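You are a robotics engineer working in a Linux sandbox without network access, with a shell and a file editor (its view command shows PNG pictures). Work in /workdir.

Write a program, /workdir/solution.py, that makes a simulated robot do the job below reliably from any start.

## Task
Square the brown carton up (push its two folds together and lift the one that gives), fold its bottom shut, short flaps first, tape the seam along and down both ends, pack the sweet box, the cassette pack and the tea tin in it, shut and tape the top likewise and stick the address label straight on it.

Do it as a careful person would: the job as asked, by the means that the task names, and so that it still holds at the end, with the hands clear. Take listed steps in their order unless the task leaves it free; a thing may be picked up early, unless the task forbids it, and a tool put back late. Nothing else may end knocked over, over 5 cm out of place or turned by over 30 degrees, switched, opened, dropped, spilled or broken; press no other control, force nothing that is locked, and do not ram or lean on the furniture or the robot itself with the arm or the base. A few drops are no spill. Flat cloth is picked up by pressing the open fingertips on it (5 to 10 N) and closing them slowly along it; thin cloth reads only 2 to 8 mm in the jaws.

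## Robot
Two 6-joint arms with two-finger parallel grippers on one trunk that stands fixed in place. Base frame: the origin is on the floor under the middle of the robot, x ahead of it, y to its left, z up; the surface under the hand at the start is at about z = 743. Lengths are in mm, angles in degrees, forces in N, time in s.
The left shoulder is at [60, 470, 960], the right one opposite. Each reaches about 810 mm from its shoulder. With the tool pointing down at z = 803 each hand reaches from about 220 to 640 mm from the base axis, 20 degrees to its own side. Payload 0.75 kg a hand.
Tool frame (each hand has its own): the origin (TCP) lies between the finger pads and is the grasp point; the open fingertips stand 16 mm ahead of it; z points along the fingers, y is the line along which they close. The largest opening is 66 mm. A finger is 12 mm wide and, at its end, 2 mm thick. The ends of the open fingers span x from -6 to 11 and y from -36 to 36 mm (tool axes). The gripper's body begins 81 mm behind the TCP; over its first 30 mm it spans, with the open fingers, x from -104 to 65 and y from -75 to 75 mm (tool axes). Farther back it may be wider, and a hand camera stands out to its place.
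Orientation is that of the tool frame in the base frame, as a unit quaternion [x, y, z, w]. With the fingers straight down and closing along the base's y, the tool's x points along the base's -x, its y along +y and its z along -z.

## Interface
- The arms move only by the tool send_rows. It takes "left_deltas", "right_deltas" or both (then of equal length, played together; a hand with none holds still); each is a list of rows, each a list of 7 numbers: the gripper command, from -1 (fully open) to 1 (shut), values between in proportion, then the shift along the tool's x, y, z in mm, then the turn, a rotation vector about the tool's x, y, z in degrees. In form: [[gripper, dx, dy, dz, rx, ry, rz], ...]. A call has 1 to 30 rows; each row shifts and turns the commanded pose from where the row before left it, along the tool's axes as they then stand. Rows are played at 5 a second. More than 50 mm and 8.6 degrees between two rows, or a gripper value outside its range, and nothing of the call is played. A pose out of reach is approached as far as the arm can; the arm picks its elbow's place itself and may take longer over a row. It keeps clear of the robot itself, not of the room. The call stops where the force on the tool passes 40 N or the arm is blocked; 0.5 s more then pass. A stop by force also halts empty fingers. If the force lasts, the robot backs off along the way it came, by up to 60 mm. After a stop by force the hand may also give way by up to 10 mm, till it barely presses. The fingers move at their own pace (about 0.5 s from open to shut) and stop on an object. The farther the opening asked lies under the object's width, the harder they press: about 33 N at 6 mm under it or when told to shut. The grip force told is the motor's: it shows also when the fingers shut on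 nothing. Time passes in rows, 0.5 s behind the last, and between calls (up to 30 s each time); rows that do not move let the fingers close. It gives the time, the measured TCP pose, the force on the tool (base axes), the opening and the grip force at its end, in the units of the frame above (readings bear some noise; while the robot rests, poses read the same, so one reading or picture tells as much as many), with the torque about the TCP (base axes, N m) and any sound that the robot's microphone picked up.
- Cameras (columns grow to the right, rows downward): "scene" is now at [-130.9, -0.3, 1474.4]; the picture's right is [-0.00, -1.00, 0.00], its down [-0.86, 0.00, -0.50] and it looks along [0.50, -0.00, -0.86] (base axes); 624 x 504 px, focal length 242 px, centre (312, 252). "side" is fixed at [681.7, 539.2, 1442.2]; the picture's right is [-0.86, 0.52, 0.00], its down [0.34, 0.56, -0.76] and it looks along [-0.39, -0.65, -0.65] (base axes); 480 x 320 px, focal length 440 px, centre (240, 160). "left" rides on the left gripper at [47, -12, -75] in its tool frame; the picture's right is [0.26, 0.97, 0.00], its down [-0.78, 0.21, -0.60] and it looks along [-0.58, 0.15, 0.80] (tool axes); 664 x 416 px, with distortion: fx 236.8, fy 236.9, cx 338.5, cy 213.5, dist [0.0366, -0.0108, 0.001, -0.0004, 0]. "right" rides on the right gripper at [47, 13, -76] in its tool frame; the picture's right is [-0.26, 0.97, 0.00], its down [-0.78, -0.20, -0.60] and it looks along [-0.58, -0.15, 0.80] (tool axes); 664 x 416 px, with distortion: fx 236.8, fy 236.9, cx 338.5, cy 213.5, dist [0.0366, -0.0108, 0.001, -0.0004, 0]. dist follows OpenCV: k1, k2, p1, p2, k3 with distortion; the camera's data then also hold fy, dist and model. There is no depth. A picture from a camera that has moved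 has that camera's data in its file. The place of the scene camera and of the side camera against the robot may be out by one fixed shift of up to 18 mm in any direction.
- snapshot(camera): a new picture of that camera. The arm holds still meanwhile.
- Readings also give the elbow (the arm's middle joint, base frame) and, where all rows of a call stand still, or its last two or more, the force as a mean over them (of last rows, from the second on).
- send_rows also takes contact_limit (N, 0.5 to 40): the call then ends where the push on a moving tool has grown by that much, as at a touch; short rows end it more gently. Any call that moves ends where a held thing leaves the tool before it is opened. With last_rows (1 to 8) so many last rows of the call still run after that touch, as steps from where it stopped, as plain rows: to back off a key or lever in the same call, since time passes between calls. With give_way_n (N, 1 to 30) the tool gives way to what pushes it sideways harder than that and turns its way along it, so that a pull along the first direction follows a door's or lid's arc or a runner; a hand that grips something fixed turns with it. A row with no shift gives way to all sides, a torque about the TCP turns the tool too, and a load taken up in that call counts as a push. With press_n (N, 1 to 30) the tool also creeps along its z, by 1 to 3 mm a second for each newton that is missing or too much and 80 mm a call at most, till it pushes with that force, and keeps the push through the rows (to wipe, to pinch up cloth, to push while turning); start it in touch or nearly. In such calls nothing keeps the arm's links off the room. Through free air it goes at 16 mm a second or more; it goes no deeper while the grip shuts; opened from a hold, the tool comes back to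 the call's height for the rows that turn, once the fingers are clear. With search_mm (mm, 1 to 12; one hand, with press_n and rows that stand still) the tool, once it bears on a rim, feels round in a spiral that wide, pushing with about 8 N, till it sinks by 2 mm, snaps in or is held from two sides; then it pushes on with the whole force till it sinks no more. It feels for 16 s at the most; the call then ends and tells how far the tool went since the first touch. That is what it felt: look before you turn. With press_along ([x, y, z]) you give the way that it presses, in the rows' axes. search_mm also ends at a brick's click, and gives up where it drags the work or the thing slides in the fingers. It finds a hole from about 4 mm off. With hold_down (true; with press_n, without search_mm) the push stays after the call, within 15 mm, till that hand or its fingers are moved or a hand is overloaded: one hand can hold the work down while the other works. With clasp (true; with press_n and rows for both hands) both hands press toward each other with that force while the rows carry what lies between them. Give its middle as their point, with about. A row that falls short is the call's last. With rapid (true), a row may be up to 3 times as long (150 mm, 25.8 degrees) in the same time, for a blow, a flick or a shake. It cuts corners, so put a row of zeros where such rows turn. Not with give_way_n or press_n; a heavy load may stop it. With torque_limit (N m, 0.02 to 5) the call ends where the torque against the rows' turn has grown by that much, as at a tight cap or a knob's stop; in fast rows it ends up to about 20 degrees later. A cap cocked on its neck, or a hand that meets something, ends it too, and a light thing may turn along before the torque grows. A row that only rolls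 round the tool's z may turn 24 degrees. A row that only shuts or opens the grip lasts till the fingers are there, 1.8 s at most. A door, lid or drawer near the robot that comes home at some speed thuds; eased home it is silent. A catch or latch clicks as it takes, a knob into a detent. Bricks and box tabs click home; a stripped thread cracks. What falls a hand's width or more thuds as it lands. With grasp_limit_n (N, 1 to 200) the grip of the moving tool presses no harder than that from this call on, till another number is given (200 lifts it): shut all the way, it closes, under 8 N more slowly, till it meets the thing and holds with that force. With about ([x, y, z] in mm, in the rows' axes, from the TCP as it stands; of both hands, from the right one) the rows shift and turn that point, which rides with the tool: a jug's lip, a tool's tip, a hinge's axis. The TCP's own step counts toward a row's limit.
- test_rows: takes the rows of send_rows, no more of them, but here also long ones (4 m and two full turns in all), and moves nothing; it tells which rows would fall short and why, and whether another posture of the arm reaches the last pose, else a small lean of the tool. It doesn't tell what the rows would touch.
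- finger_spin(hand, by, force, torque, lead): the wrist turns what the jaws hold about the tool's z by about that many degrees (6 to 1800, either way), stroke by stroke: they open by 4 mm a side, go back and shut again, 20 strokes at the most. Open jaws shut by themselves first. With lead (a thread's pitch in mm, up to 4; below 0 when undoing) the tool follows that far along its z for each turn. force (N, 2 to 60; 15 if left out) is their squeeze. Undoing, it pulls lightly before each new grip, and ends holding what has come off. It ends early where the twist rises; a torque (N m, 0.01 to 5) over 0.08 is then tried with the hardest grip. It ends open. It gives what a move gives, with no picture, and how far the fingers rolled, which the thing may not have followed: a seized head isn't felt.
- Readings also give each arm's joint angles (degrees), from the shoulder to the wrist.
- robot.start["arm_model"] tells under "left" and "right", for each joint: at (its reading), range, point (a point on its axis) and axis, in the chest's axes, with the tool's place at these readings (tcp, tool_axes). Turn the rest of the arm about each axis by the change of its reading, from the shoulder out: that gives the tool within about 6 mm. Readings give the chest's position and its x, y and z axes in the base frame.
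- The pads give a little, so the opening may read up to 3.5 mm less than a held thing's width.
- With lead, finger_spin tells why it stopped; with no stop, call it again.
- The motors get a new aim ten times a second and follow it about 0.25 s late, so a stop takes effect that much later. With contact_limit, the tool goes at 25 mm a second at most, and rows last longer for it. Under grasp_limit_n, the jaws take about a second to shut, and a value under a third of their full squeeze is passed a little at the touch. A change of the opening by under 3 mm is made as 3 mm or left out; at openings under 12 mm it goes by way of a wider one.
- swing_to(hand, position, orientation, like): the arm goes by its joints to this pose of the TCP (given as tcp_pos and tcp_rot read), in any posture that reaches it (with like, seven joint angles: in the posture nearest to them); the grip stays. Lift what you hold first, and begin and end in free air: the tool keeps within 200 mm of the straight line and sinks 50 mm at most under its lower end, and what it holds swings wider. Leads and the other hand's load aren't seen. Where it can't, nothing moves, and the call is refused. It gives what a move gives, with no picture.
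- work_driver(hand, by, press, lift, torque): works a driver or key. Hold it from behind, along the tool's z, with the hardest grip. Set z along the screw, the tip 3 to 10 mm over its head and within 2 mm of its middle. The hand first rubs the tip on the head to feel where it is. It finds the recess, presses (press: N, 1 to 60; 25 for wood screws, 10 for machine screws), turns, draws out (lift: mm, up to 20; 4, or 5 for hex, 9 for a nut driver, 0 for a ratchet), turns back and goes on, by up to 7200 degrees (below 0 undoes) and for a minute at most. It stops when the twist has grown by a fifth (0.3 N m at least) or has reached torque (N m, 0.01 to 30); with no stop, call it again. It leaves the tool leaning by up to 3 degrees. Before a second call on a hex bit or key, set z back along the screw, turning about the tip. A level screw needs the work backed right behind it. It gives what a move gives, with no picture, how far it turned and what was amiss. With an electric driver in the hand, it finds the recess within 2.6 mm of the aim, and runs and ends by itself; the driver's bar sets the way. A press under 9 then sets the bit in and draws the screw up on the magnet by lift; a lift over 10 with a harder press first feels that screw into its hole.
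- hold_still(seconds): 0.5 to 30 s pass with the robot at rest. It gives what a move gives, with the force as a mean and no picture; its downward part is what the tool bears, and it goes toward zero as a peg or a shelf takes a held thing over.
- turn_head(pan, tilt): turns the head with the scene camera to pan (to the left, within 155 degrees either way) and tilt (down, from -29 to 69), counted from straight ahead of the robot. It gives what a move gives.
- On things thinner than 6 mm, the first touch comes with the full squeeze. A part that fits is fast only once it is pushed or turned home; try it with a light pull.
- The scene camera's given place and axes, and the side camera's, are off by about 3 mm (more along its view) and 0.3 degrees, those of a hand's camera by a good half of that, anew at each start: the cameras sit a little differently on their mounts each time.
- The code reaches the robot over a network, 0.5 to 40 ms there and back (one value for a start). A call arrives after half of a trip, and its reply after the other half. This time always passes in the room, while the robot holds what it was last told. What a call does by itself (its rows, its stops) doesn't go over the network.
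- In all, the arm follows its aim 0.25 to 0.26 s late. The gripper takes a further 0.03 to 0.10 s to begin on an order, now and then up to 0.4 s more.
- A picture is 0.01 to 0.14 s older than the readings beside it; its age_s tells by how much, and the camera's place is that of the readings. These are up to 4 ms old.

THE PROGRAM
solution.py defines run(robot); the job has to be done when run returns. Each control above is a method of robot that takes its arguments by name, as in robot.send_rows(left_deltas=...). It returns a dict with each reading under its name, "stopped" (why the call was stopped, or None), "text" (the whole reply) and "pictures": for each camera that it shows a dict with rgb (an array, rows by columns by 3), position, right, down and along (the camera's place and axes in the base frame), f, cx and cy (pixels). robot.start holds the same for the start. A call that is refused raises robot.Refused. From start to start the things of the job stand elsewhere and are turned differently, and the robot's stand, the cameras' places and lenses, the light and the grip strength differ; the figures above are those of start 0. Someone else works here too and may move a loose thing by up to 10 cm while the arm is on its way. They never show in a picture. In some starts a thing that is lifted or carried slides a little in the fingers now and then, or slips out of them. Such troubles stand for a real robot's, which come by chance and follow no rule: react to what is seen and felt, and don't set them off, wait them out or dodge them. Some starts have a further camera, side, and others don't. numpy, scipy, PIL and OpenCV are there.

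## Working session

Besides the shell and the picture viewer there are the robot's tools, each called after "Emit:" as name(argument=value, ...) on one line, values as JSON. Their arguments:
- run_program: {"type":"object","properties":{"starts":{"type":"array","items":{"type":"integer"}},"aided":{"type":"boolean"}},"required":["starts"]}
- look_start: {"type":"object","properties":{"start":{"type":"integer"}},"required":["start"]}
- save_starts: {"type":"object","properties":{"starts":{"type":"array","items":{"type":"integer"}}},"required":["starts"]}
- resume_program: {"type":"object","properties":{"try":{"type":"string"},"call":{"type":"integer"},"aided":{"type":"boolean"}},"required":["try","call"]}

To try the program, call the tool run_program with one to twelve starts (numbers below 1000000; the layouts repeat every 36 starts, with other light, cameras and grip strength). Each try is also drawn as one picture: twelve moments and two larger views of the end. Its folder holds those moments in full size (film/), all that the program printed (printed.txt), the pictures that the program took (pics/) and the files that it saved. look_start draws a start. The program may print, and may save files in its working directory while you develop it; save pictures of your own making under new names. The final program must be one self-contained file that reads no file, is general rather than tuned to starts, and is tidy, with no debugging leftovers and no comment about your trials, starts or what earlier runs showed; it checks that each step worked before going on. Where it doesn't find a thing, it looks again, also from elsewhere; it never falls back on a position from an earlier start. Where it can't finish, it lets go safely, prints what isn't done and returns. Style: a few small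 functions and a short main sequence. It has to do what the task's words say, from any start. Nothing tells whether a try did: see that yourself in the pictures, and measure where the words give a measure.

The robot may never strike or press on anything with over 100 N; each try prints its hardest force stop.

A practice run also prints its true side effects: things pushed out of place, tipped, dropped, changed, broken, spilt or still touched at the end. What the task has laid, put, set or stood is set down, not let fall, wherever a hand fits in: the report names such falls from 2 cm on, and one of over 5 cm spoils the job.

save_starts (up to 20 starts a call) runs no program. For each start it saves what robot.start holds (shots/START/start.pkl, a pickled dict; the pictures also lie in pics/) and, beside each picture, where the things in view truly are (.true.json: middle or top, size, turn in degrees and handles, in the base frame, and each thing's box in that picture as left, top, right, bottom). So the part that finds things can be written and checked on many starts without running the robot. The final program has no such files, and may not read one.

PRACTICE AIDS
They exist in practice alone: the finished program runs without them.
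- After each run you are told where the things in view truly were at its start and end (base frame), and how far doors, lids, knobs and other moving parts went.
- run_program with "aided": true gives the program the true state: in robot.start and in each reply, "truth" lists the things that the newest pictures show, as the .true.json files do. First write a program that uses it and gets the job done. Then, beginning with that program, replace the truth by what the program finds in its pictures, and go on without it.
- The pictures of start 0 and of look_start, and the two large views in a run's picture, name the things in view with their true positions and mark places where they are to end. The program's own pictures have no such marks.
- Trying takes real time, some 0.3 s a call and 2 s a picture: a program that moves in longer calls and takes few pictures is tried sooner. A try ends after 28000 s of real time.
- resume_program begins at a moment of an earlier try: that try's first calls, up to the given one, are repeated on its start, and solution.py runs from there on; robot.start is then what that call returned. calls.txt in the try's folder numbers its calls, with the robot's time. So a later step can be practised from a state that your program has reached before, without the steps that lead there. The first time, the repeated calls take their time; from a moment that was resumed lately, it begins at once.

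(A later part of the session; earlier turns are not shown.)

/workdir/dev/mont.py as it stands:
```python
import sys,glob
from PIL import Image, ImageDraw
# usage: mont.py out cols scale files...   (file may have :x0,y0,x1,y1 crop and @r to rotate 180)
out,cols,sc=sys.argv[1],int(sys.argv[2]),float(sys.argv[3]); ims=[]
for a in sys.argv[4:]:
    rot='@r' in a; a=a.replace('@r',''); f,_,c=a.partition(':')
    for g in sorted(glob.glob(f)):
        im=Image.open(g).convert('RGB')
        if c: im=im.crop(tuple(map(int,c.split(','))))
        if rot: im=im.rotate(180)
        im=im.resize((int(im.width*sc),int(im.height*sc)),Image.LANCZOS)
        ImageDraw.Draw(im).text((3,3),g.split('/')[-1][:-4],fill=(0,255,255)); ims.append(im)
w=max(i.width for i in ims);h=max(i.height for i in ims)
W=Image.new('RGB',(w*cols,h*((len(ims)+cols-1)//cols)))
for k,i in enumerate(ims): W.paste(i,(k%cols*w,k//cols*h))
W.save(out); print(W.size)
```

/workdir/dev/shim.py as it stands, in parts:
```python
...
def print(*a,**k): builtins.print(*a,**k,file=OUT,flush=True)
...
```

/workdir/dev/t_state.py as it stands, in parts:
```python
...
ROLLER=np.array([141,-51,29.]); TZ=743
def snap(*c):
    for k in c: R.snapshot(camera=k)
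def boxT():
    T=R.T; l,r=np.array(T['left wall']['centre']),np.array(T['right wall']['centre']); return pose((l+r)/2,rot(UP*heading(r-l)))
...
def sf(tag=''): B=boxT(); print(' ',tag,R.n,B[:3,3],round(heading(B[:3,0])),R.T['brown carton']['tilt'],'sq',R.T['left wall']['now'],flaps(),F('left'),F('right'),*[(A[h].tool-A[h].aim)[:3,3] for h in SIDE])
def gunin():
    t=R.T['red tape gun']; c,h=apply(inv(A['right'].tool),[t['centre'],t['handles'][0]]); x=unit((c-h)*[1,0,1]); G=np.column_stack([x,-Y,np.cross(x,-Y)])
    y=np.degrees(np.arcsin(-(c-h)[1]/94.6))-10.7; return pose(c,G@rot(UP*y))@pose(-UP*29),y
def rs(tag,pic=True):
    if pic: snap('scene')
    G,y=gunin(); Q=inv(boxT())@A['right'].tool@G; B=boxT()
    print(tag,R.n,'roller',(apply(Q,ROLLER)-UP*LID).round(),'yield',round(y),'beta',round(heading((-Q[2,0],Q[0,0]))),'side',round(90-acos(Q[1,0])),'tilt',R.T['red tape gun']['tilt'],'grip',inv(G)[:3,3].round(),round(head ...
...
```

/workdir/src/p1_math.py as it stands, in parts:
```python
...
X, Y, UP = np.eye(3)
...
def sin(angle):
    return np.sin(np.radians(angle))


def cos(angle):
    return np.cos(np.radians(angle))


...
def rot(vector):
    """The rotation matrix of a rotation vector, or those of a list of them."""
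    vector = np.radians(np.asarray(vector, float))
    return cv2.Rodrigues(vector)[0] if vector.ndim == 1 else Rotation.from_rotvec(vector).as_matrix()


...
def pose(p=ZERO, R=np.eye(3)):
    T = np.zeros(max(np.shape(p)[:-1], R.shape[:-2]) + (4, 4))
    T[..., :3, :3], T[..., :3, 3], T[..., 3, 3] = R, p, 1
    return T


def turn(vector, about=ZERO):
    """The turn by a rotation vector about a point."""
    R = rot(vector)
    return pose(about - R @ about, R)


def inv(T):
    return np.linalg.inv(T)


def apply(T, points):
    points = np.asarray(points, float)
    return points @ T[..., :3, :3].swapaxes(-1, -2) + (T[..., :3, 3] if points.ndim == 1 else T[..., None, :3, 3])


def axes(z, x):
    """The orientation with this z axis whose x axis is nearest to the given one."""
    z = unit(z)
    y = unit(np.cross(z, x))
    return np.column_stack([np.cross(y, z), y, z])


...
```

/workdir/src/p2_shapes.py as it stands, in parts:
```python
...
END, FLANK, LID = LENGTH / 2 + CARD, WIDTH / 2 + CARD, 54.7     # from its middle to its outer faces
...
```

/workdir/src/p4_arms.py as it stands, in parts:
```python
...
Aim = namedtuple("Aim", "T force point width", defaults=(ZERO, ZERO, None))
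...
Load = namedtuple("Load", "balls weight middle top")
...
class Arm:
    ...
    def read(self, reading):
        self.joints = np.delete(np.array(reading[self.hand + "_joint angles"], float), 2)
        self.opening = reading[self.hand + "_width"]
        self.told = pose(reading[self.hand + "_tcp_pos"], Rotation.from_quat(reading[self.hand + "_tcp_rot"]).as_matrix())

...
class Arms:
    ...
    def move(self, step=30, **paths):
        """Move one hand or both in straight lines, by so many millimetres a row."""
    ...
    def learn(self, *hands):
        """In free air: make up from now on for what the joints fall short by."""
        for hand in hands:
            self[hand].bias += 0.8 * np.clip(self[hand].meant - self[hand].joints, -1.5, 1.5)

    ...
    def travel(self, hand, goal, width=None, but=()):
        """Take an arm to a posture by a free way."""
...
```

```bash
cd /workdir; cat src/p3_vision.py; cat dev/ba.py; cat dev/dog.py
```

```text
# ---------------------------------------------------------------- matching shapes to pictures


class View:
    """A picture, with the arms' readings at that moment."""

    def __init__(self, camera, picture, joints, widths):
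        self.camera, self.picture, self.joints, self.widths = camera, picture, joints, widths
        self.rgb = np.ascontiguousarray(picture["rgb"], np.uint8)
        self.told = pose(picture["position"], axes(picture["along"], picture["right"]))
        self.blurs = {}

    def place(self, state):
        """Where the camera truly is."""
        error = state[self.camera + " camera"]
        if self.camera == "scene":
            return pose(self.told[:3, 3] + error[:3], rot(error[3:]) @ self.told[:3, :3])
        hand, q = self.camera, self.joints[self.camera]
        return forward(hand, q + state[hand]) @ inv(forward(hand, q)) @ self.told @ pose(error[:3], rot(error[3:]))

    def pixels(self, points):
        """The pixels of points given in the camera's axes."""
        c, z = self.picture, np.maximum(points[..., 2], 1.0)
        x, y = points[..., 0] / z, points[..., 1] / z
        if c.get("dist") is not None:
            r = np.minimum(x * x + y * y, 3.0)
            bulge = 1 + c["dist"][0] * r + c["dist"][1] * r * r
            x, y = x * bulge + c["dist"][3] * r, y * bulge + c["dist"][2] * r
        return np.clip(np.stack([c["cx"] + c["f"] * x, c["cy"] + c.get("fy", c["f"]) * y], -1) - 0.5, -9000, 9000)

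    def project(self, state, points):
        return self.pixels(apply(inv(self.place(state)), points))

    def blurred(self, sigma):
        if sigma not in self.blurs:
            self.blurs[sigma] = cv2.GaussianBlur(np.sqrt(self.rgb.astype(np.float32) + 10) / 6, (0, 0), sigma)
        return self.blurs[sigma]

    def clear(self, state):
        """The mask of the pixels that no arm hides."""
        mask = np.zeros(self.rgb.shape[:2], np.uint8)
        mask[2:-2, 2:-2] = 1
        for hand in SIDE:
            q = self.joints[hand] + state[hand]
            hulls = [apply(forward(hand, q), finger_points(self.widths[hand], side)) for side in (1, -1)]
            if hand != self.camera:
                hulls += [apply(part.T, CORNERS * part.half) for part in arm_parts(hand, q)]
            for hull in hulls:
                hull = apply(inv(self.place(state)), hull)
                if hull[:, 2].min() > 5:
                    cv2.fillConvexPoly(mask, cv2.convexHull(self.pixels(hull).astype(np.int32)), 0)
        return cv2.erode(mask, np.ones((3, 3) if self.camera == "scene" else (15, 15), np.uint8))


def sample(image, uv):
    flat = uv.reshape(-1, 2).astype(np.float32)
    grid = np.resize(flat, (len(flat) // 1000 + 1, 1000, 2))
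    values = cv2.remap(image, grid, None, cv2.INTER_LINEAR, borderMode=cv2.BORDER_REPLICATE)
    return values.reshape(-1, *image.shape[2:])[:len(flat)].reshape(uv.shape[:-1] + image.shape[2:])


def hidden(eye, points, parts):
    result = np.zeros(len(points), bool)
    for part in parts:
        start, half = apply(inv(part.T), eye), part.half - 0.3
        if half.min() > 0:
            ray = apply(inv(part.T), points) - start + 1e-9
            a, b = (-half - start) / ray, (half - start) / ray
            enter, leave = np.minimum(a, b).max(1), np.maximum(a, b).min(1)
            result |= (enter < leave) & (enter > 0) & (enter < 1)
    return result


def seen_strokes(view, state, parts, others=(), pixels=10):
    """Short pieces of the parts' edges that are in sight: the part of each, and its ends on that part."""
    eye, owners, ends = view.place(state)[:3, 3], [], [NO_EDGES]
    for i, part in enumerate(parts):
        for a, b in part.edges:
            size = max(12, pixels * norm(apply(part.T, (a + b) / 2) - eye) / view.picture["f"])
            if norm(b - a) > 6:
                cuts = np.linspace(a, b, max(1, round(norm(b - a) / size)) + 1)
                ends.append(np.stack([cuts[:-1], cuts[1:]], 1) / part.half)
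                owners += [i] * (len(cuts) - 1)
    owners, ends = np.array(owners, int), np.concatenate(ends)
    world = stroke_ends(parts, owners, ends)
    local = apply(inv(view.place(state)), world)
    uv = view.pixels(local)
    keep = (local[..., 2].min(1) > 15) & (norm(uv[:, 1] - uv[:, 0]) > 2) & sample(view.clear(state), uv).all(1)
    keep &= ~hidden(eye, world.mean(1), [*parts, *others])
    return owners[keep], ends[keep]


def stroke_ends(parts, owners, ends):
    T = np.array([part.T * (*part.half, 1) for part in parts])[owners]
    return np.einsum("nij,nkj->nki", T[:, :3, :3], ends) + T[:, None, :3, 3]


def across(uv, count=5):
    """Points along strokes given by their ends, and the strokes' normals."""
    way = uv[..., 1, :] - uv[..., 0, :]
    points = uv[..., :1, :] + way[..., None, :] * np.linspace(0.1, 0.9, count)[:, None]
    return points, way[..., ::-1] * (1, -1) / (norm(way)[..., None] + 1e-6)


def edge_score(view, uv, sigma):
    """For each stroke, how clearly (0 to 1) the picture has an edge along it."""
    points, normal = across(uv, 3)
    reach, image = normal[..., None, :] * (0.5 + sigma), view.blurred(sigma)
    steps = sample(image, points + reach) - sample(image, points - reach)
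    mean = steps.mean(-2)
    strength = np.maximum(norm(mean) - 0.8 * norm(steps - mean[..., None, :]).mean(-1), 0)
    return strength / (strength + 0.08)


def find_edges(view, uv, reach):
    """For each stroke the nearest clear edge: a point on it, its normal and a weight."""
    points, normal = across(uv, 7)
    offsets = np.arange(-reach - 1.5, reach + 1.6, 0.5)
    profile = sample(view.blurred(0.7), points[:, None] + offsets[:, None, None] * normal[:, None, None]).mean(2)
    slope, offsets = norm(profile[:, 2:] ** 2 - profile[:, :-2] ** 2), offsets[2:-2]
    slope /= 2 * profile.mean((1, 2))[:, None]
    before, peak, after = slope[:, :-2], slope[:, 1:-1], slope[:, 2:]
    merit = ((peak >= before) & (peak > after)) * peak / (peak + 0.06) * np.exp(-0.7 * (offsets / reach) ** 2)
    pick = np.arange(len(uv)), merit.argmax(1)
    fine = 0.25 * (after[pick] - before[pick]) / (np.abs(2 * peak[pick] - before[pick] - after[pick]) + 1e-6)
    weight = np.clip((peak[pick] - 0.015) / 0.04, 0, 1) * (merit[pick] > 0)
    return uv.mean(1) + normal * (offsets[pick[1]] + np.clip(fine, -1, 1))[:, None], normal, weight


def fit_edges(views, state, shape, priors, others=(), reaches=(4, 3, 2, 1.5)):
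    """Adjust the entries of state named in priors (mean, spread) till shape(state) lies on the pictures' edges.

    Gives, for each view, the share of the strokes that met an edge."""
    slots = [(name, i) for name, (_, spread) in priors.items() for i in np.flatnonzero(spread)]
    mean, spread = (np.array([priors[name][k][i] for name, i in slots], float) for k in (0, 1))
    for reach in reaches:
        parts = shape(state)
        strokes = [seen_strokes(view, state, parts, others) for view in views]
        found = [find_edges(view, view.project(state, stroke_ends(parts, *s)), reach)
                 for view, s in zip(views, strokes)]

        def misses():
            now = shape(state)
            return np.concatenate([((view.project(state, stroke_ends(now, *s)).mean(1) - f[0]) * f[1]).sum(1)
                                   for view, s, f in zip(views, strokes, found)])

        miss, weight, columns = misses(), np.concatenate([f[2] for f in found]), []
        for name, i in slots:
            state[name][i] += 0.02
            columns.append((misses() - miss) / 0.02)
            state[name][i] -= 0.02
        J, step = np.array(columns).T, np.zeros(len(slots))
        pull = (np.array([state[name][i] for name, i in slots]) - mean) / spread**2
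        for scale in np.geomspace(reach, 0.25 * reach, 6):
            w = weight / (1 + ((miss + J @ step) / scale) ** 2) ** 2
            step = -np.linalg.solve(J.T @ (J * w[:, None]) + np.diag(spread**-2.0), J.T @ (w * miss) + pull)
        for (name, i), change in zip(slots, step):
            state[name][i] += change
    met = np.split(weight * (np.abs(miss + J @ step) < 1), np.cumsum([len(f[2]) for f in found])[:-1])
    return np.array([m.sum() / (len(m) + 3) for m in met])


def search(score, start, spread, count=300, rounds=6):
    """The best of clouds of trial values that close in on the highest score."""
    random = np.random.default_rng(0)
    mean, cover, best = np.array(start, float), np.diag(np.square(spread, dtype=float)), np.array(start, float)
    for _ in range(rounds):
        trials = np.vstack([best, random.multivariate_normal(mean, cover, count)])
        elite = trials[np.argsort(-score(trials))[:max(8, count // 15)]]
        cover = 0.5 * (elite - mean).T @ (elite - mean) / len(elite) + 0.5 * np.atleast_2d(np.cov(elite.T))
        best, mean = elite[0], elite.mean(0)
    return best


import sys,pickle
for f in('p1_math','p2_shapes','p3_vision'): exec(open(f'src/{f}.py').read())
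np.set_printoptions(precision=2,suppress=True,linewidth=200)
def mkview(c):
    r=c['rep']; return View(c['cam'],c,{h:np.delete(r[h+'_joint angles'],2) for h in SIDE},{h:r[h+'_width'] for h in SIDE})
def show(view,state,parts,sc=1,crop=None,others=()):
    im=view.rgb.copy(); m=view.clear(state); im[(m==0)&(cv2.dilate(m,np.ones((3,3),np.uint8))>0)]=(255,0,255)
    im=cv2.resize(im,None,fx=sc,fy=sc,interpolation=cv2.INTER_CUBIC)
    uv=view.project(state,stroke_ends(parts,*seen_strokes(view,state,parts,others)))
    for a,b in (uv+.5)*sc-.5: cv2.line(im,tuple(((a*.7+b*.3)*16).astype(int).tolist()),tuple(((a*.3+b*.7)*16).astype(int).tolist()),(0,255,0),1,cv2.LINE_AA,4)
    return im if crop is None else im[int(crop[1]*sc):int(crop[3]*sc),int(crop[0]*sc):int(crop[2]*sc)]
def on(s,n): return pose([*s[n][:2],s['table'][0]],rot(UP*s[n][2]))
def shape(s):
    P=carton_parts(on(s,'carton')@pose(UP*(75+CARD),axes(Y,-X))@turn(Y*180),s['sq'][0],D=s['D'])
    for n,z in(('sweet box',(75,22,36)),('cassette pack',(55,18,70))): P.append(block(on(s,n),(-z[0],-z[1],0),z))
    f=s['F']; P.append(block(on(s,'label feeder'),(-f[0],f[1],0),(f[0],f[2],f[3])))
    P.append(block(on(s,'label feeder'),(-30,f[4],f[5]),(30,f[4]+90,f[5]+.1)))
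    P.append(drum(on(s,'tea tin'),(0,0),27,0,70))
    g=s['G']; T=on(s,'red tape gun')
    P+=[drum(T,g[:2],g[2],g[13],g[3]),drum(T,g[:2],g[4],g[3],g[3]+.1),drum(T,g[5:7],g[7],g[13],g[8])]
    P.append(block(T@pose((-93,-17.5,29),rot(UP*g[9])),(g[10],-g[11],-g[12]),(g[14],g[11],g[12])))
    p=s['P']; P.append(block(np.eye(4),(p[0],-p[2],p[4]),(p[1],p[2],p[3])))
    return P
if __name__=='__main__':
  for run,dl,dr in(('runs/004_start11',[-.09,1.4,-1.5,-.64,1.87,-.42],[-1.58,-.47,.76,3.85,.75,-.8]),('runs/004_start23',[1.18,.23,-.49,-2.28,-.71,-.91],[.18,.38,.51,-1.59,-1.54,3.05]),('runs/004_start18',[1.72,.46,-.39,-3,-1.98,-.1],[-.41,.63,0,-.66,.58,-1.86])):
    L=pickle.load(open(run+'/log.pkl','rb')); T=L['pics'][-1]['T']
    V=[mkview(c) for i,c in enumerate(L['pics']) if c['cam'] in SIDE or i==0]
    A=lambda *a:np.array(a,float)
    s={n:A(*T[n]['centre'][:2],T[n]['yaw']) for n in('sweet box','cassette pack','label feeder','tea tin','red tape gun','brown carton')}; s['carton']=s.pop('brown carton')
    sd={n:[.4,.4,.4] for n in s}
    s.update({'table':A(T['sweet box']['foot_top_z'][0]),'left':A(*dl),'right':A(*dr),'sq':A(2),'D':A(1,4,0,0),'F':A(60,-52,59,74,-83,75),'G':A(34,9,53,52,38,139,-47,14,54,0,-58,17,13,3,66),'P':A(-310,175,630,833,765)})
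    sd.update({'table':[.3],'left':[3]*6,'right':[3]*6,'sq':[.2],'D':[2]*4,'F':[4]*6,'G':[8]*15,'P':[30]*5})
    for c in('left','right','scene'): s[c+' camera']=np.zeros(6); sd[c+' camera']=[2,2,2,.2,.2,.2] if c in SIDE else [12,12,12,.3,.3,.3]
    try: s.update(pickle.load(open('dev/dims.pkl','rb')))
    except Exception: pass
    pr={n:(s[n].copy(),sd[n]) for n in sd}
    fit_edges(V[:1],s,lambda s:shape(s)[:-5],{'scene camera':pr['scene camera']},reaches=(7,5,3,2))
    met=fit_edges(V,s,shape,pr,reaches=(10,8,8,5,4,3,2,2))
    print(run,met.mean()); [print('  ',n,s[n]) for n in sd if len(s[n])!=3]
    pickle.dump({n:s[n] for n in 'DFGP'},open('dev/dims.pkl','wb')); pickle.dump(s,open(run+'/state.pkl','wb'))
    if run.endswith('11'):
        P=shape(s); ims=[show(V[i],s,P) for i in(2,4,8,9,21,22,23,29)]; ims.append(cv2.resize(show(V[0],s,P),(664,416)))
        cv2.imwrite('v/a.png',np.vstack([np.hstack(ims[k:k+3]) for k in(0,3,6)])[...,::-1])
import threading as _th, os as _os
_dog=_th.Timer(900,lambda:_os._exit(3)); _dog.daemon=True; _dog.start()
```

```bash
cd /workdir; cat > dev/e_2.py <<'E'
TIP=np.array([9,0,16.])
def main():
    snap('scene','side'); G=gunin()[0]; B=boxT(); r=A['right']
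    r.load=Load(np.zeros((0,4)),5,apply(G,(20,0,29)),G[:3,2]); r.bias[:]=[.1,-1.3,-.1,.1,-.1,-.1]
    def side(s,v,z,f=0,az=-50,lean=48,w=None): return Aim(B@pose((s,v,LID+z),rot(UP*az)@axes((sin(lean),0,-cos(lean)),-X))@pose(-TIP),-UP*f,TIP,w)
    def at(s,z,a,beta,tw=0,N=0,v=0):
        n=np.array([-sin(a),0,cos(a)]); t=np.array([-cos(a),0,-sin(a)])
        return Aim(B@pose((s,v,LID+z)+n*15,rot(-t*8)@axes(-Y,(sin(beta),0,-cos(beta)))@rot(X*.5*tw))@pose(-ROLLER)@turn(-UP*tw,inv(G)[:3,3])@inv(G),B[:3,:3]@(.35*t-n)*N,apply(G,ROLLER))
    A.move(10,left=[side(-70,0,10,0,0,40),side(-60,0,10),side(-60,0,0),side(-60,0,0,12)]); B=boxT()
    A.move(15,right=[at(135,-55,-90,12)]); A.learn('right'); rs('near')
    def go(step,*L): A.move(step,right=[at(*l) for l in L]); rs(L[-1],0); print('       e',(inv(B)@r.tool-inv(B)@r.aim)[:3,3],'tq',np.round(np.array(R.last['right_torque'])@B[:3,1],2))
    go(5,(END,-55,-90,12),(END,-55,-90,12,8,4))
    go(4,(END,0,-90,20,8,4))
    go(4,(END,0,-45,22,6,4),(END-5,0,0,24,5,4)); go(6,(80,0,0,24,3,5),(30,0,0,22,2,5))
    A.move(12,left=[side(-60,0,8),side(-45,58,8,0,-55,52,0),side(-45,58,0,0,-55,52),side(-45,58,0,14,-55,52)])
    go(8,(-100,0,0,22,1,5,6)); go(5,(-END-10,0,0,22,1,4,6)); go(8,(-END-12,5,45,35,-2,0,6),(-END-14,-12,90,68,-6,0,6))
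    go(4,(-END,-12,90,68,-7,8,6)); go(4,(-END,-35,90,68,-7,8,6)); go(4,(-END,-55,90,68,-7,8,6))
    snap('side'); go(5,(-END,-55,90,42,-6,5,6)); go(10,(-END-30,-50,90,42),(-END-30,40,90,30))
    A.travel('right',np.array([0,-10,100,0,60,-60.]),but=['red tape gun'])
    A.move(15,left=[side(-45,58,0,0,-55,52),side(-100,100,80,0,-55,52,66),side(-190,0,60,0,0,65)]); snap('side','left','scene'); sf()
E
./mk2 dev/e_2.py
```

```text
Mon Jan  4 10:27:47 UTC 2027
```

Emit:
resume_program(try="043_start11", call=113, aided=true)

```text
start 11: the program ran to its end; ended at 256 s after 28 calls; force stops 0; side effects: pc gun is still touched; picture: runs/051_start11/film.png
truly, at the start (base frame, mm): brown carton middle [380.0, 9.0, 745.0], turned -91.0 degrees; sweet box middle [442.0, 231.0, 761.0], turned -141.0 degrees; brown carton inside top [333.0, 9.0, 821.0], turned -91.0 degrees; cassette pack middle [306.0, 297.0, 778.0], turned -71.0 degrees; tea tin middle [585.0, 190.0, 778.0], turned 13.0 degrees; address label middle [552.0, 307.0, 818.0], turned -89.0 degrees; brown carton front bottom flap middle [289.0, 10.0, 745.0], turned to 0.0 degrees (shut 90.0, open 0.0); label feeder middle [590.0, 308.0, 780.0], turned -89.0 degrees; brown carton left bottom flap middle [293.0, 45.0, 751.0], turned to 0.0 degrees (shut 90.0, open 0.0); brown carton back bottom flap middle [287.0, -140.0, 754.0], turned to 0.0 degrees (shut 90.0, open 0.0); brown carton left wall middle [381.0, 44.0, 751.0], turned to 2.0 degrees (shut 90.0, open 0.0); brown carton back wall middle [378.0, -141.0, 754.0], turned to 178.0 degrees (shut 90.0, open 0.0); brown carton left top flap middle [468.0, 43.0, 751.0], turned to 0.0 degrees (shut 90.0, open 0.0); brown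 carton front top flap middle [472.0, 8.0, 745.0], turned to 0.0 degrees (shut 90.0, open 0.0); brown carton back top flap middle [470.0, -142.0, 754.0], turned to 0.0 degrees (shut 90.0, open 0.0)
truly, at the end (base frame, mm): brown carton middle [351.0, -150.0, 872.0], turned -29.0 degrees; sweet box middle [440.0, 418.0, 761.0], turned -180.0 degrees; brown carton inside top [388.0, -82.0, 919.0], turned -29.0 degrees; cassette pack middle [304.0, 401.0, 778.0], turned -90.0 degrees; tea tin middle [585.0, 190.0, 778.0], turned 13.0 degrees; address label middle [552.0, 307.0, 818.0], turned -89.0 degrees; red tape gun middle [474.0, -526.0, 1044.0], turned -85.0 degrees; brown carton left wall middle [293.0, -30.0, 872.0], turned to 87.5 degrees (shut 90.0, open 0.0); brown carton left bottom flap middle [326.0, -50.0, 921.0], turned to 90.2 degrees (shut 90.0, open 0.0); brown carton front bottom flap middle [370.0, -116.0, 925.0], turned to 90.3 degrees (shut 90.0, open 0.0); brown carton back bottom flap middle [412.0, -52.0, 925.0], turned to 90.3 degrees (shut 90.0, open 0.0); brown carton left top flap middle [293.0, -30.0, 784.0], turned to -0.0 degrees (shut 90.0, open 0.0); brown carton back wall middle [431.0, -18.0, 872.0], turned to 92.5 degrees (shut 90.0, open 0.0); brown carton right bottom flap middle [456.0, -118.0, 921.0], turned to 90.8 degrees (shut 90.0, open 0.0); brown carton front top flap middle [352.0, -149.0, 781.0], turned to 1.5 degrees (shut 90.0, open 0.0); brown carton right wall middle [489.0, -138.0, 872.0], turned to 87.5 degrees (shut 90.0, open 0.0)
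truly, parts that move: brown carton front bottom flap turns from 90 (shut) to 0 (open) degrees: 0 at the start, 0 to 90.4 on the way, 90.3 at the end; brown carton left bottom flap turns from 90 (shut) to 0 (open) degrees: 0 at the start, 0 to 90.2 on the way, 90.2 at the end; brown carton back bottom flap turns from 90 (shut) to 0 (open) degrees: 0 at the start, 0 to 90.3 on the way, 90.3 at the end; brown carton left wall turns from 90 (shut) to 0 (open) degrees: 2 at the start, 2 to 87.5 on the way, 87.5 at the end; brown carton back wall turns from 90 (shut) to 0 (open) degrees: 178 at the start, 92.5 to 178 on the way, 92.5 at the end; brown carton left top flap turns from 90 (shut) to 0 (open) degrees: 0 at the start, 0 to 0 on the way, -0 at the end; brown carton front top flap turns from 90 (shut) to 0 (open) degrees: 0 at the start, 0 to 1.6 on the way, 1.5 at the end; brown carton back top flap turns from 90 (shut) to 0 (open) degrees: 0 at the start, 0 to 0 on the way, 0 at the end
```

```bash
cd /workdir; SKIP='scene\|/000_' ./last 2 1.0 2 4 | cut -c1-170
```

```text
runs/051_start11
near 7 roller [149. 0. -57.] yield -1 beta 12 side -2 tilt 90 grip [-68. -21. 20.] 40 [ 6. 4. -1.] 21.8 [90, 90]
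 ! 8 heard: rip
(113.5, -55, -90, 12, 8, 4) 8 roller [128. 9. -53.] yield 7 beta 13 side 1 tilt 91 grip [-71. -21. 19.] 38 [ 5. -1. -7.] 23.7 [90, 90]
 e [-3.1 -0.4 4.3] tq -0.91
 ! 9 heard: rip, rip
(113.5, 0, -90, 20, 8, 4) 9 roller [121. 12. 6.] yield 6 beta 19 side 1 tilt 92 grip [-71. -22. 19.] 37 [ 3. -1. -5.] 23.7 [90, 90]
 e [-6. -1.4 8.9] tq -0.43
 ! 10 heard: rip
(108.5, 0, 0, 24, 5, 4) 10 roller [109. 7. 13.] yield 5 beta 25 side 10 tilt 99 grip [-72. -22. 17.] 37 [5. 5. 0.] 23.0 [90, 90]
 e [-1.4 -0.8 -0.3] tq -0.26
 ! 11 heard: rip, rip
(30, 0, 0, 22, 2, 5) 11 roller [29. 6. 15.] yield 2 beta 23 side 10 tilt 100 grip [-71. -23. 17.] 37 [ 0. -2. -4.] 22.3 [90, 90]
 e [-3.8 -1.8 1. ] tq -0.05
 ! 13 heard: rip, rip, rip
(-100, 0, 0, 22, 1, 5, 6) 13 roller [-109. 10. 15.] yield 0 beta 21 side 10 tilt 100 grip [-69. -24. 17.] 37 [ 1. -5. -2.] 21.8 [90, 90]
 e [-3.5 -3.3 0.4] tq 0.01
(-123.5, 0, 0, 22, 1, 4, 6) 14 roller [-137. 6. 9.] yield -1 beta 19 side 10 tilt 100 grip [-70. -24. 17.] 37 [ 1. -6. -7.] 21.8 [90, 90]
 e [-3.9 -3.9 -4.1] tq 0.32
(-127.5, -12, 90, 68, -6, 0, 6) 15 roller [-137. 12. 3.] yield -2 beta 71 side 11 tilt 89 grip [-71. -23. 15.] 37 [ 3. -6. -4.] 21.8 [90, 90]
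 e [-0.9 -2.6 4.1] tq 0.5
(-113.5, -12, 90, 68, -7, 8, 6) 16 roller [-125. 11. 2.] yield -3 beta 72 side 10 tilt 89 grip [-72. -22. 16.] 38 [-12. 13. -0.] 22.0 [90, 90]
 e [-4.9 -2.6 0.8] tq 0.42
(-113.5, -35, 90, 68, -7, 8, 6) 17 roller [-125. 14. 1.] yield -1 beta 76 side 10 tilt 88 grip [-71. -22. 16.] 39 [-11. 7. 6.] 21.8 [90, 90]
 e [-4.2 -1.3 11.1] tq -0.26
(-113.5, -55, 90, 68, -7, 8, 6) 18 roller [-125. 16. 1.] yield 4 beta 82 side 8 tilt 85 grip [-70. -20. 16.] 40 [-11. 7. 6.] 23.1 [90, 90]
 e [-4.6 -0.6 10.4] tq -0.5
 ! 20 heard: rip, rip
(-113.5, -55, 90, 42, -6, 5, 6) 20 roller [-79. 18. 12.] yield 9 beta 62 side 6 tilt 77 grip [-69. -23. 17.] 41 [-2. 6. 4.] 24.9 [90, 90]
 e [ 9.9 1.3 15. ] tq -1.09
 ! 21 heard: rip, snap
(-143.5, 40, 90, 30) 21 roller [-194. -43. 37.] yield -7 beta 24 side -8 tilt 87 grip [-72. -23. 13.] 51 [ 0. 0. -8.] 22.5 [90, 90]
 e [-1.7 -2.5 1.3] tq 0.26
 28 [391. -84. 872.] -29 90 sq 87.5 [90, 91, 90, 90] [1. 4. 0.] [ 6. 0. -2.] [ -0.1 2.2 -11.5] [-2.6 0.5 5.1]
cpu 0.25749087
(1328, 832)
```

View /workdir/v/a.png

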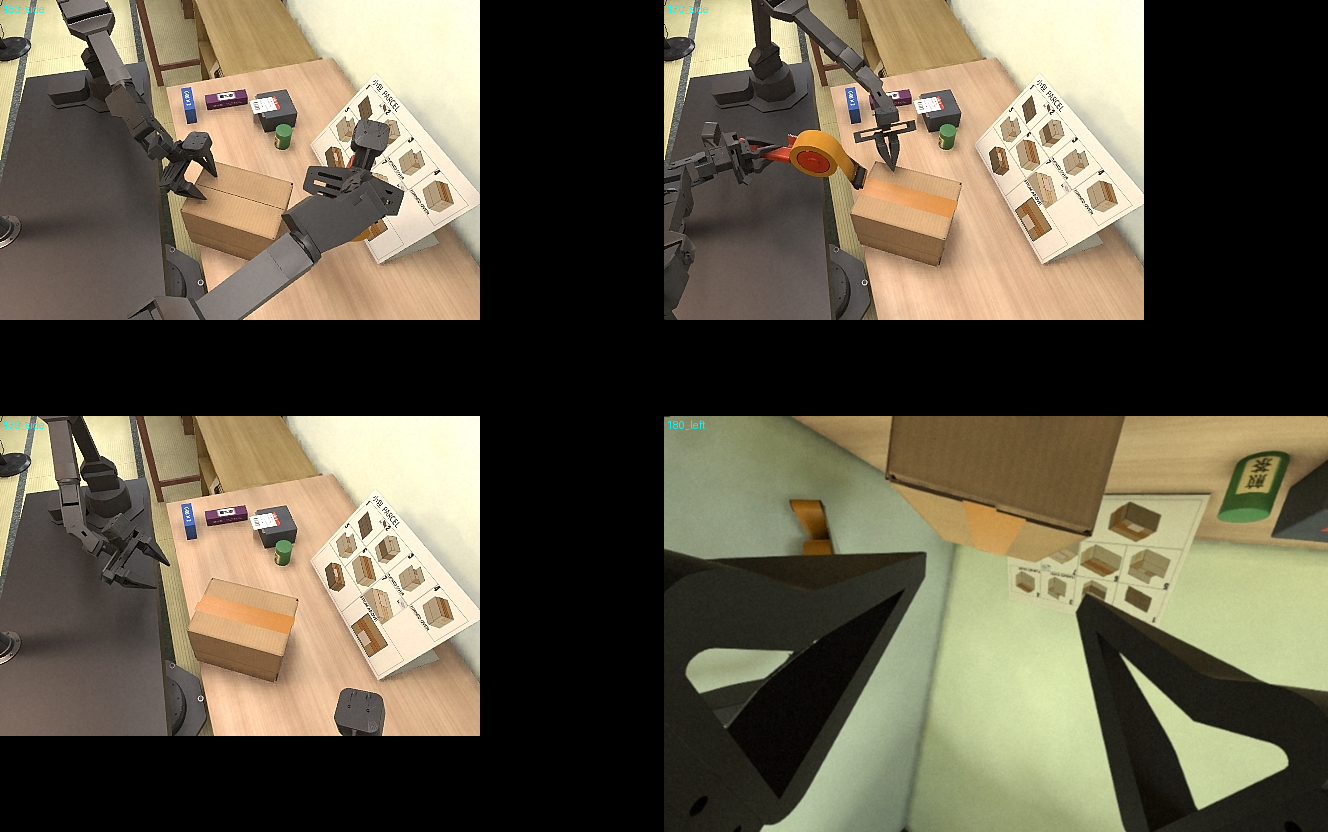

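```bash
cd /workdir; python3 - <<'E'
s=open('dev/e_2.py').read()
s=s.replace("(-END-14,-12,90,68,-6,0,6))","(-END-14,-18,90,64,-3,0,0))")
s=s.replace("go(4,(-END,-12,90,68,-7,8,6)); go(4,(-END,-35,90,68,-7,8,6)); go(4,(-END,-55,90,68,-7,8,6))","go(4,(-END,-18,90,64,-4,5)); go(4,(-END,-38,90,64,-5,5)); go(4,(-END,-58,90,64,-5,5))")
s=s.replace("go(5,(-END,-55,90,42,-6,5,6)); go(10,(-END-30,-50,90,42),(-END-30,40,90,30))","go(5,(-END,-58,90,50,-6,4)); go(5,(-END,-58,90,42,-6,4)); go(10,(-END-25,-55,90,46,-3),(-END-30,40,90,30))")
open('dev/e_2.py','w').write(s)
E
./mk2 dev/e_2.py
```

```text
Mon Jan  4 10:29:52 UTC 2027
```

Emit:
resume_program(try="043_start11", call=113, aided=true)

```text
start 11: the program ran to its end; ended at 256 s after 29 calls; force stops 0; side effects: pc gun is still touched; picture: runs/052_start11/film.png
truly, at the start (base frame, mm): brown carton middle [380.0, 9.0, 745.0], turned -91.0 degrees; sweet box middle [442.0, 231.0, 761.0], turned -141.0 degrees; brown carton inside top [333.0, 9.0, 821.0], turned -91.0 degrees; cassette pack middle [306.0, 297.0, 778.0], turned -71.0 degrees; tea tin middle [585.0, 190.0, 778.0], turned 13.0 degrees; address label middle [552.0, 307.0, 818.0], turned -89.0 degrees; brown carton front bottom flap middle [289.0, 10.0, 745.0], turned to 0.0 degrees (shut 90.0, open 0.0); label feeder middle [590.0, 308.0, 780.0], turned -89.0 degrees; brown carton left bottom flap middle [293.0, 45.0, 751.0], turned to 0.0 degrees (shut 90.0, open 0.0); brown carton back bottom flap middle [287.0, -140.0, 754.0], turned to 0.0 degrees (shut 90.0, open 0.0); brown carton left wall middle [381.0, 44.0, 751.0], turned to 2.0 degrees (shut 90.0, open 0.0); brown carton back wall middle [378.0, -141.0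, 754.0], turned to 178.0 degrees (shut 90.0, open 0.0); brown carton left top flap middle [468.0, 43.0, 751.0], turned to 0.0 degrees (shut 90.0, open 0.0); brown carton front top flap middle [472.0, 8.0, 745.0], turned to 0.0 degrees (shut 90.0, open 0.0); brown carton back top flap middle [470.0, -142.0, 754.0], turned to 0.0 degrees (shut 90.0, open 0.0)
truly, at the end (base frame, mm): brown carton middle [338.0, -141.0, 872.0], turned -32.0 degrees; sweet box middle [440.0, 418.0, 761.0], turned -180.0 degrees; brown carton inside top [378.0, -76.0, 919.0], turned -32.0 degrees; cassette pack middle [304.0, 401.0, 778.0], turned -90.0 degrees; tea tin middle [585.0, 190.0, 778.0], turned 13.0 degrees; address label middle [552.0, 307.0, 818.0], turned -89.0 degrees; red tape gun middle [480.0, -520.0, 1041.0], turned -81.0 degrees; brown carton left bottom flap middle [317.0, -40.0, 921.0], turned to 90.1 degrees (shut 90.0, open 0.0); brown carton left wall middle [285.0, -19.0, 872.0], turned to 87.4 degrees (shut 90.0, open 0.0); brown carton front bottom flap middle [358.0, -108.0, 925.0], turned to 90.3 degrees (shut 90.0, open 0.0); brown carton back bottom flap middle [404.0, -46.0, 925.0], turned to 90.3 degrees (shut 90.0, open 0.0); brown carton left top flap middle [285.0, -19.0, 784.0], turned to -0.0 degrees (shut 90.0, open 0.0); brown carton back wall middle [424.0, -13.0, 872.0], turned to 92.6 degrees (shut 90.0, open 0.0); brown carton right bottom flap middle [444.0, -114.0, 921.0], turned to 90.1 degrees (shut 90.0, open 0.0); brown carton front top flap middle [338.0, -141.0, 781.0], turned to 0.6 degrees (shut 90.0, open 0.0); brown carton right wall middle [476.0, -136.0, 872.0], turned to 87.4 degrees (shut 90.0, open 0.0)
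truly, parts that move: brown carton front bottom flap turns from 90 (shut) to 0 (open) degrees: 0 at the start, 0 to 90.3 on the way, 90.3 at the end; brown carton left bottom flap turns from 90 (shut) to 0 (open) degrees: 0 at the start, 0 to 90.3 on the way, 90.1 at the end; brown carton back bottom flap turns from 90 (shut) to 0 (open) degrees: 0 at the start, 0 to 90.3 on the way, 90.3 at the end; brown carton left wall turns from 90 (shut) to 0 (open) degrees: 2 at the start, 2 to 87.4 on the way, 87.4 at the end; brown carton back wall turns from 90 (shut) to 0 (open) degrees: 178 at the start, 92.6 to 178 on the way, 92.6 at the end; brown carton left top flap turns from 90 (shut) to 0 (open) degrees: 0 at the start, 0 to 0 on the way, -0 at the end; brown carton front top flap turns from 90 (shut) to 0 (open) degrees: 0 at the start, 0 to 0.8 on the way, 0.6 at the end; brown carton back top flap turns from 90 (shut) to 0 (open) degrees: 0 at the start, 0 to 0 on the way, 0 at the end
```

```bash
cd /workdir; SKIP='scene\|/000_\|side' ./last 1 0.8 1 1 | cut -c1-170 | tail -24
```

```text
 e [-2.7 -2.3 1. ] tq -0.04
 ! 13 heard: rip, rip, rip
(-100, 0, 0, 22, 1, 5, 6) 13 roller [-108. 9. 15.] yield 0 beta 21 side 10 tilt 100 grip [-69. -24. 17.] 37 [ 0. -5. -3.] 22.0 [90, 90]
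 e [-3.9 -1.8 -1.1] tq 0.06
(-123.5, 0, 0, 22, 1, 4, 6) 14 roller [-138. 7. 9.] yield -1 beta 19 side 10 tilt 100 grip [-70. -24. 17.] 37 [ 0. -6. -7.] 21.8 [90, 90]
 e [-4.3 -2.3 -4.4] tq 0.27
(-127.5, -18, 90, 64, -3, 0, 0) 15 roller [-142. 4. -12.] yield -2 beta 64 side 10 tilt 90 grip [-71. -23. 15.] 38 [ 2. -7. -5.] 21.8 [90, 90]
 e [-0.6 -0. 3.8] tq 0.53
(-113.5, -18, 90, 64, -4, 5) 16 roller [-129. 3. -30.] yield -6 beta 62 side 9 tilt 90 grip [-73. -23. 15.] 37 [-5. 9. -4.] 22.7 [90, 90]
 e [ 1.2 0.9 -6. ] tq 0.62
(-113.5, -38, 90, 64, -5, 5) 17 roller [-131. 6. -46.] yield -7 beta 61 side 10 tilt 90 grip [-71. -23. 15.] 37 [-3. 2. -2.] 23.1 [90, 90]
 e [ 3.1 2.2 -1. ] tq 0.63
(-113.5, -58, 90, 64, -5, 5) 18 roller [-129. 6. -66.] yield -7 beta 61 side 10 tilt 90 grip [-72. -23. 15.] 37 [-3. 2. -2.] 23.1 [90, 90]
 e [ 3.9 1.6 -0.5] tq 0.6
(-113.5, -58, 90, 50, -6, 4) 20 roller [-129. 6. -65.] yield -7 beta 48 side 9 tilt 91 grip [-72. -23. 14.] 36 [-3. 7. -5.] 23.2 [90, 90]
 e [ 1.2 1.4 -5. ] tq 0.55
 ! 21 heard: snap
(-113.5, -58, 90, 42, -6, 4) 21 roller [-132. 8. -64.] yield -8 beta 40 side 9 tilt 91 grip [-71. -24. 15.] 36 [-3. 8. -4.] 23.2 [90, 90]
 e [-0.9 0.6 -3.4] tq 0.64
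(-143.5, 40, 90, 30) 22 roller [-184. 2. 32.] yield -8 beta 22 side 6 tilt 94 grip [-71. -26. 15.] 37 [-0. 1. -7.] 23.2 [90, 90]
 e [-2.2 -0. 0.2] tq 0.22
 29 [380.5 -77.5 872. ] -31 90 sq 87.4 [90, 90, 90, 90] [ 0. 5. -0.] [ 6. 1. -2.] [ -0.2 1.4 -10.7] [-2.4 2.1 4.4]
cpu 0.27797977
(531, 332)
```

View /workdir/v/a.png

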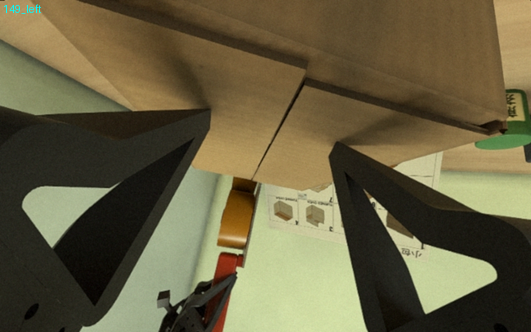

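```bash
cd /workdir; python3 - <<'E'
s=open('dev/e_2.py').read()
s=s.replace("go(4,(-END,-18,90,64,-4,5)); go(4,(-END,-38,90,64,-5,5)); go(4,(-END,-58,90,64,-5,5))","""o=0
    for z in(-14,-20,-32,-44,-56):
        go(4,(-END+o,z,90,66,-7,8)); o+=.7*(inv(B)@r.tool-inv(B)@r.aim)[0,3]; print('o',o,(inv(B)@boxT())[:3,3])""").replace("(-END-14,-18,90,64,-3,0,0)","(-END-14,-18,90,66,-3,0,0)")
open('dev/e_2.py','w').write(s)
E
./mk2 dev/e_2.py
```

```text
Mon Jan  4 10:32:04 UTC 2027
```

Emit:
resume_program(try="043_start11", call=113, aided=true)

```text
start 11: the program ran to its end; ended at 258 s after 31 calls; force stops 0; side effects: pc gun is still touched; picture: runs/053_start11/film.png
truly, at the start (base frame, mm): brown carton middle [380.0, 9.0, 745.0], turned -91.0 degrees; sweet box middle [442.0, 231.0, 761.0], turned -141.0 degrees; brown carton inside top [333.0, 9.0, 821.0], turned -91.0 degrees; cassette pack middle [306.0, 297.0, 778.0], turned -71.0 degrees; tea tin middle [585.0, 190.0, 778.0], turned 13.0 degrees; address label middle [552.0, 307.0, 818.0], turned -89.0 degrees; brown carton front bottom flap middle [289.0, 10.0, 745.0], turned to 0.0 degrees (shut 90.0, open 0.0); label feeder middle [590.0, 308.0, 780.0], turned -89.0 degrees; brown carton left bottom flap middle [293.0, 45.0, 751.0], turned to 0.0 degrees (shut 90.0, open 0.0); brown carton back bottom flap middle [287.0, -140.0, 754.0], turned to 0.0 degrees (shut 90.0, open 0.0); brown carton left wall middle [381.0, 44.0, 751.0], turned to 2.0 degrees (shut 90.0, open 0.0); brown carton back wall middle [378.0, -141.0, 754.0], turned to 178.0 degrees (shut 90.0, open 0.0); brown carton left top flap middle [468.0, 43.0, 751.0], turned to 0.0 degrees (shut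 90.0, open 0.0); brown carton front top flap middle [472.0, 8.0, 745.0], turned to 0.0 degrees (shut 90.0, open 0.0); brown carton back top flap middle [470.0, -142.0, 754.0], turned to 0.0 degrees (shut 90.0, open 0.0)
truly, at the end (base frame, mm): brown carton middle [338.0, -141.0, 872.0], turned -32.0 degrees; sweet box middle [440.0, 418.0, 761.0], turned -180.0 degrees; brown carton inside top [378.0, -76.0, 919.0], turned -32.0 degrees; cassette pack middle [304.0, 401.0, 778.0], turned -90.0 degrees; tea tin middle [585.0, 190.0, 778.0], turned 13.0 degrees; address label middle [552.0, 307.0, 818.0], turned -89.0 degrees; red tape gun middle [477.0, -523.0, 1042.0], turned -84.0 degrees; brown carton left bottom flap middle [317.0, -40.0, 921.0], turned to 90.1 degrees (shut 90.0, open 0.0); brown carton left wall middle [285.0, -19.0, 872.0], turned to 87.4 degrees (shut 90.0, open 0.0); brown carton front bottom flap middle [358.0, -109.0, 925.0], turned to 90.3 degrees (shut 90.0, open 0.0); brown carton back bottom flap middle [404.0, -46.0, 925.0], turned to 90.3 degrees (shut 90.0, open 0.0); brown carton left top flap middle [285.0, -19.0, 784.0], turned to -0.0 degrees (shut 90.0, open 0.0); brown carton back wall middle [424.0, -14.0, 872.0], turned to 92.6 degrees (shut 90.0, open 0.0); brown carton right bottom flap middle [444.0, -115.0, 921.0], turned to 90.1 degrees (shut 90.0, open 0.0); brown carton front top flap middle [338.0, -141.0, 781.0], turned to 0.5 degrees (shut 90.0, open 0.0); brown carton right wall middle [476.0, -136.0, 872.0], turned to 87.4 degrees (shut 90.0, open 0.0)
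truly, parts that move: brown carton front bottom flap turns from 90 (shut) to 0 (open) degrees: 0 at the start, 0 to 90.3 on the way, 90.3 at the end; brown carton left bottom flap turns from 90 (shut) to 0 (open) degrees: 0 at the start, 0 to 90.2 on the way, 90.1 at the end; brown carton back bottom flap turns from 90 (shut) to 0 (open) degrees: 0 at the start, 0 to 90.3 on the way, 90.3 at the end; brown carton left wall turns from 90 (shut) to 0 (open) degrees: 2 at the start, 2 to 87.4 on the way, 87.4 at the end; brown carton back wall turns from 90 (shut) to 0 (open) degrees: 178 at the start, 92.6 to 178 on the way, 92.6 at the end; brown carton left top flap turns from 90 (shut) to 0 (open) degrees: 0 at the start, 0 to 0 on the way, -0 at the end; brown carton front top flap turns from 90 (shut) to 0 (open) degrees: 0 at the start, 0 to 0.8 on the way, 0.5 at the end; brown carton back top flap turns from 90 (shut) to 0 (open) degrees: 0 at the start, 0 to 0 on the way, 0 at the end
```

```bash
cd /workdir; R=$(ls -dt runs/* | head -1); tr -s ' ' < $R/out.txt | cut -c1-170 | tail -30; python3 dev/mont.py v/a.png 1 0.8 $(ls $R/pics/*left.png | tail -1)
```

```text
(-123.5, 0, 0, 22, 1, 4, 6) 14 roller [-138. 7. 11.] yield -1 beta 19 side 10 tilt 100 grip [-69. -24. 17.] 37 [ 0. -5. -7.] 21.8 [90, 90]
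 e [-4.3 -2.7 -2.7] tq 0.31
(-127.5, -18, 90, 66, -3, 0, 0) 15 roller [-142. 4. -11.] yield -2 beta 66 side 11 tilt 91 grip [-72. -22. 15.] 37 [ 2. -8. -5.] 21.8 [90, 90]
 e [-0.9 -1.6 5.4] tq 0.53
 ! 16 heard: rip
(-113.5, -14, 90, 66, -7, 8) 16 roller [-127. -5. -28.] yield -8 beta 64 side 8 tilt 93 grip [-73. -22. 14.] 39 [-7. 11. -5.] 23.7 [90, 90]
 e [ 2.3 1.3 -6.5] tq 0.98
o 1.6270364422134718 [1.4 1.5 0. ]
(np.float64(-111.87296355778653), -20, 90, 66, -7, 8) 17 roller [-129. -8. -35.] yield -10 beta 63 side 7 tilt 95 grip [-73. -22. 15.] 40 [-6. 5. -1.] 23.7 [90, 90]
 e [ 1.9 0.4 -3.8] tq 0.94
o 2.929170569298912 [1.4 1.5 0. ]
 ! 18 heard: rip
(np.float64(-110.57082943070108), -32, 90, 66, -7, 8) 18 roller [-128. -9. -43.] yield -9 beta 63 side 7 tilt 95 grip [-72. -22. 14.] 40 [-6. 4. -1.] 23.8 [90, 90]
 e [ 2. 0.5 -0.4] tq 0.92
o 4.296701401797832 [1.4 1.5 0. ]
(np.float64(-109.20329859820217), -44, 90, 66, -7, 8) 19 roller [-128. -9. -54.] yield -9 beta 63 side 7 tilt 95 grip [-72. -21. 14.] 40 [-6. 4. -2.] 23.8 [90, 90]
 e [0.6 0.2 1.4] tq 0.98
o 4.711086794601032 [1.4 1.5 0. ]
(np.float64(-108.78891320539897), -56, 90, 66, -7, 8) 20 roller [-127. -12. -69.] yield -9 beta 63 side 6 tilt 95 grip [-72. -21. 15.] 41 [-5. 4. -2.] 23.8 [90, 90]
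 e [ 0.7 -0.3 -0.3] tq 0.98
o 5.207734450566908 [1.4 1.5 0. ]
(-113.5, -58, 90, 50, -6, 4) 22 roller [-128. -11. -67.] yield -9 beta 48 side 5 tilt 94 grip [-72. -22. 14.] 40 [-3. 7. -5.] 23.7 [90, 90]
 e [ 3.2 1.6 -3. ] tq 0.3
(-113.5, -58, 90, 42, -6, 4) 23 roller [-131. -9. -64.] yield -9 beta 40 side 5 tilt 94 grip [-71. -22. 14.] 40 [-2. 8. -4.] 23.7 [90, 90]
 e [ 2.2 0.4 -1.1] tq 0.36
 ! 24 heard: snap
(-143.5, 40, 90, 30) 24 roller [-183. -13. 33.] yield -8 beta 23 side 3 tilt 94 grip [-71. -24. 14.] 40 [-0. -0. -7.] 23.2 [90, 90]
 e [-1.6 -1.4 2. ] tq 0.26
 31 [380.5 -77.5 872. ] -31 90 sq 87.4 [90, 90, 90, 90] [1. 6. 0.] [ 6. 0. -1.] [ 0.5 1.5 -12. ] [-1.7 0.8 4.4]
cpu 0.30358132
(531, 332)
```

View /workdir/v/a.png

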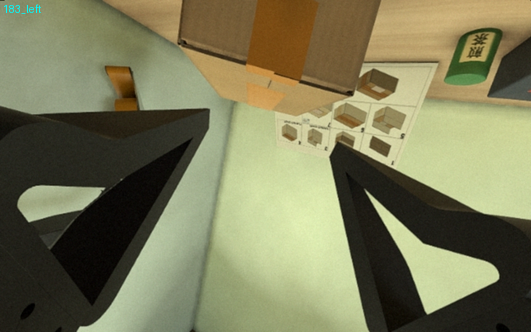

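```bash
cd /workdir; R=$(ls -dt runs/* | head -1); python3 dev/mont.py v/a.png 2 3 $(ls $R/pics/*left.png | tail -1):230,0,450,150 $(ls $R/pics/*side.png | tail -1):150,130,370,280; cp dev/e_2.py dev/e_tape1.py
```

```text
(1320, 450)
```

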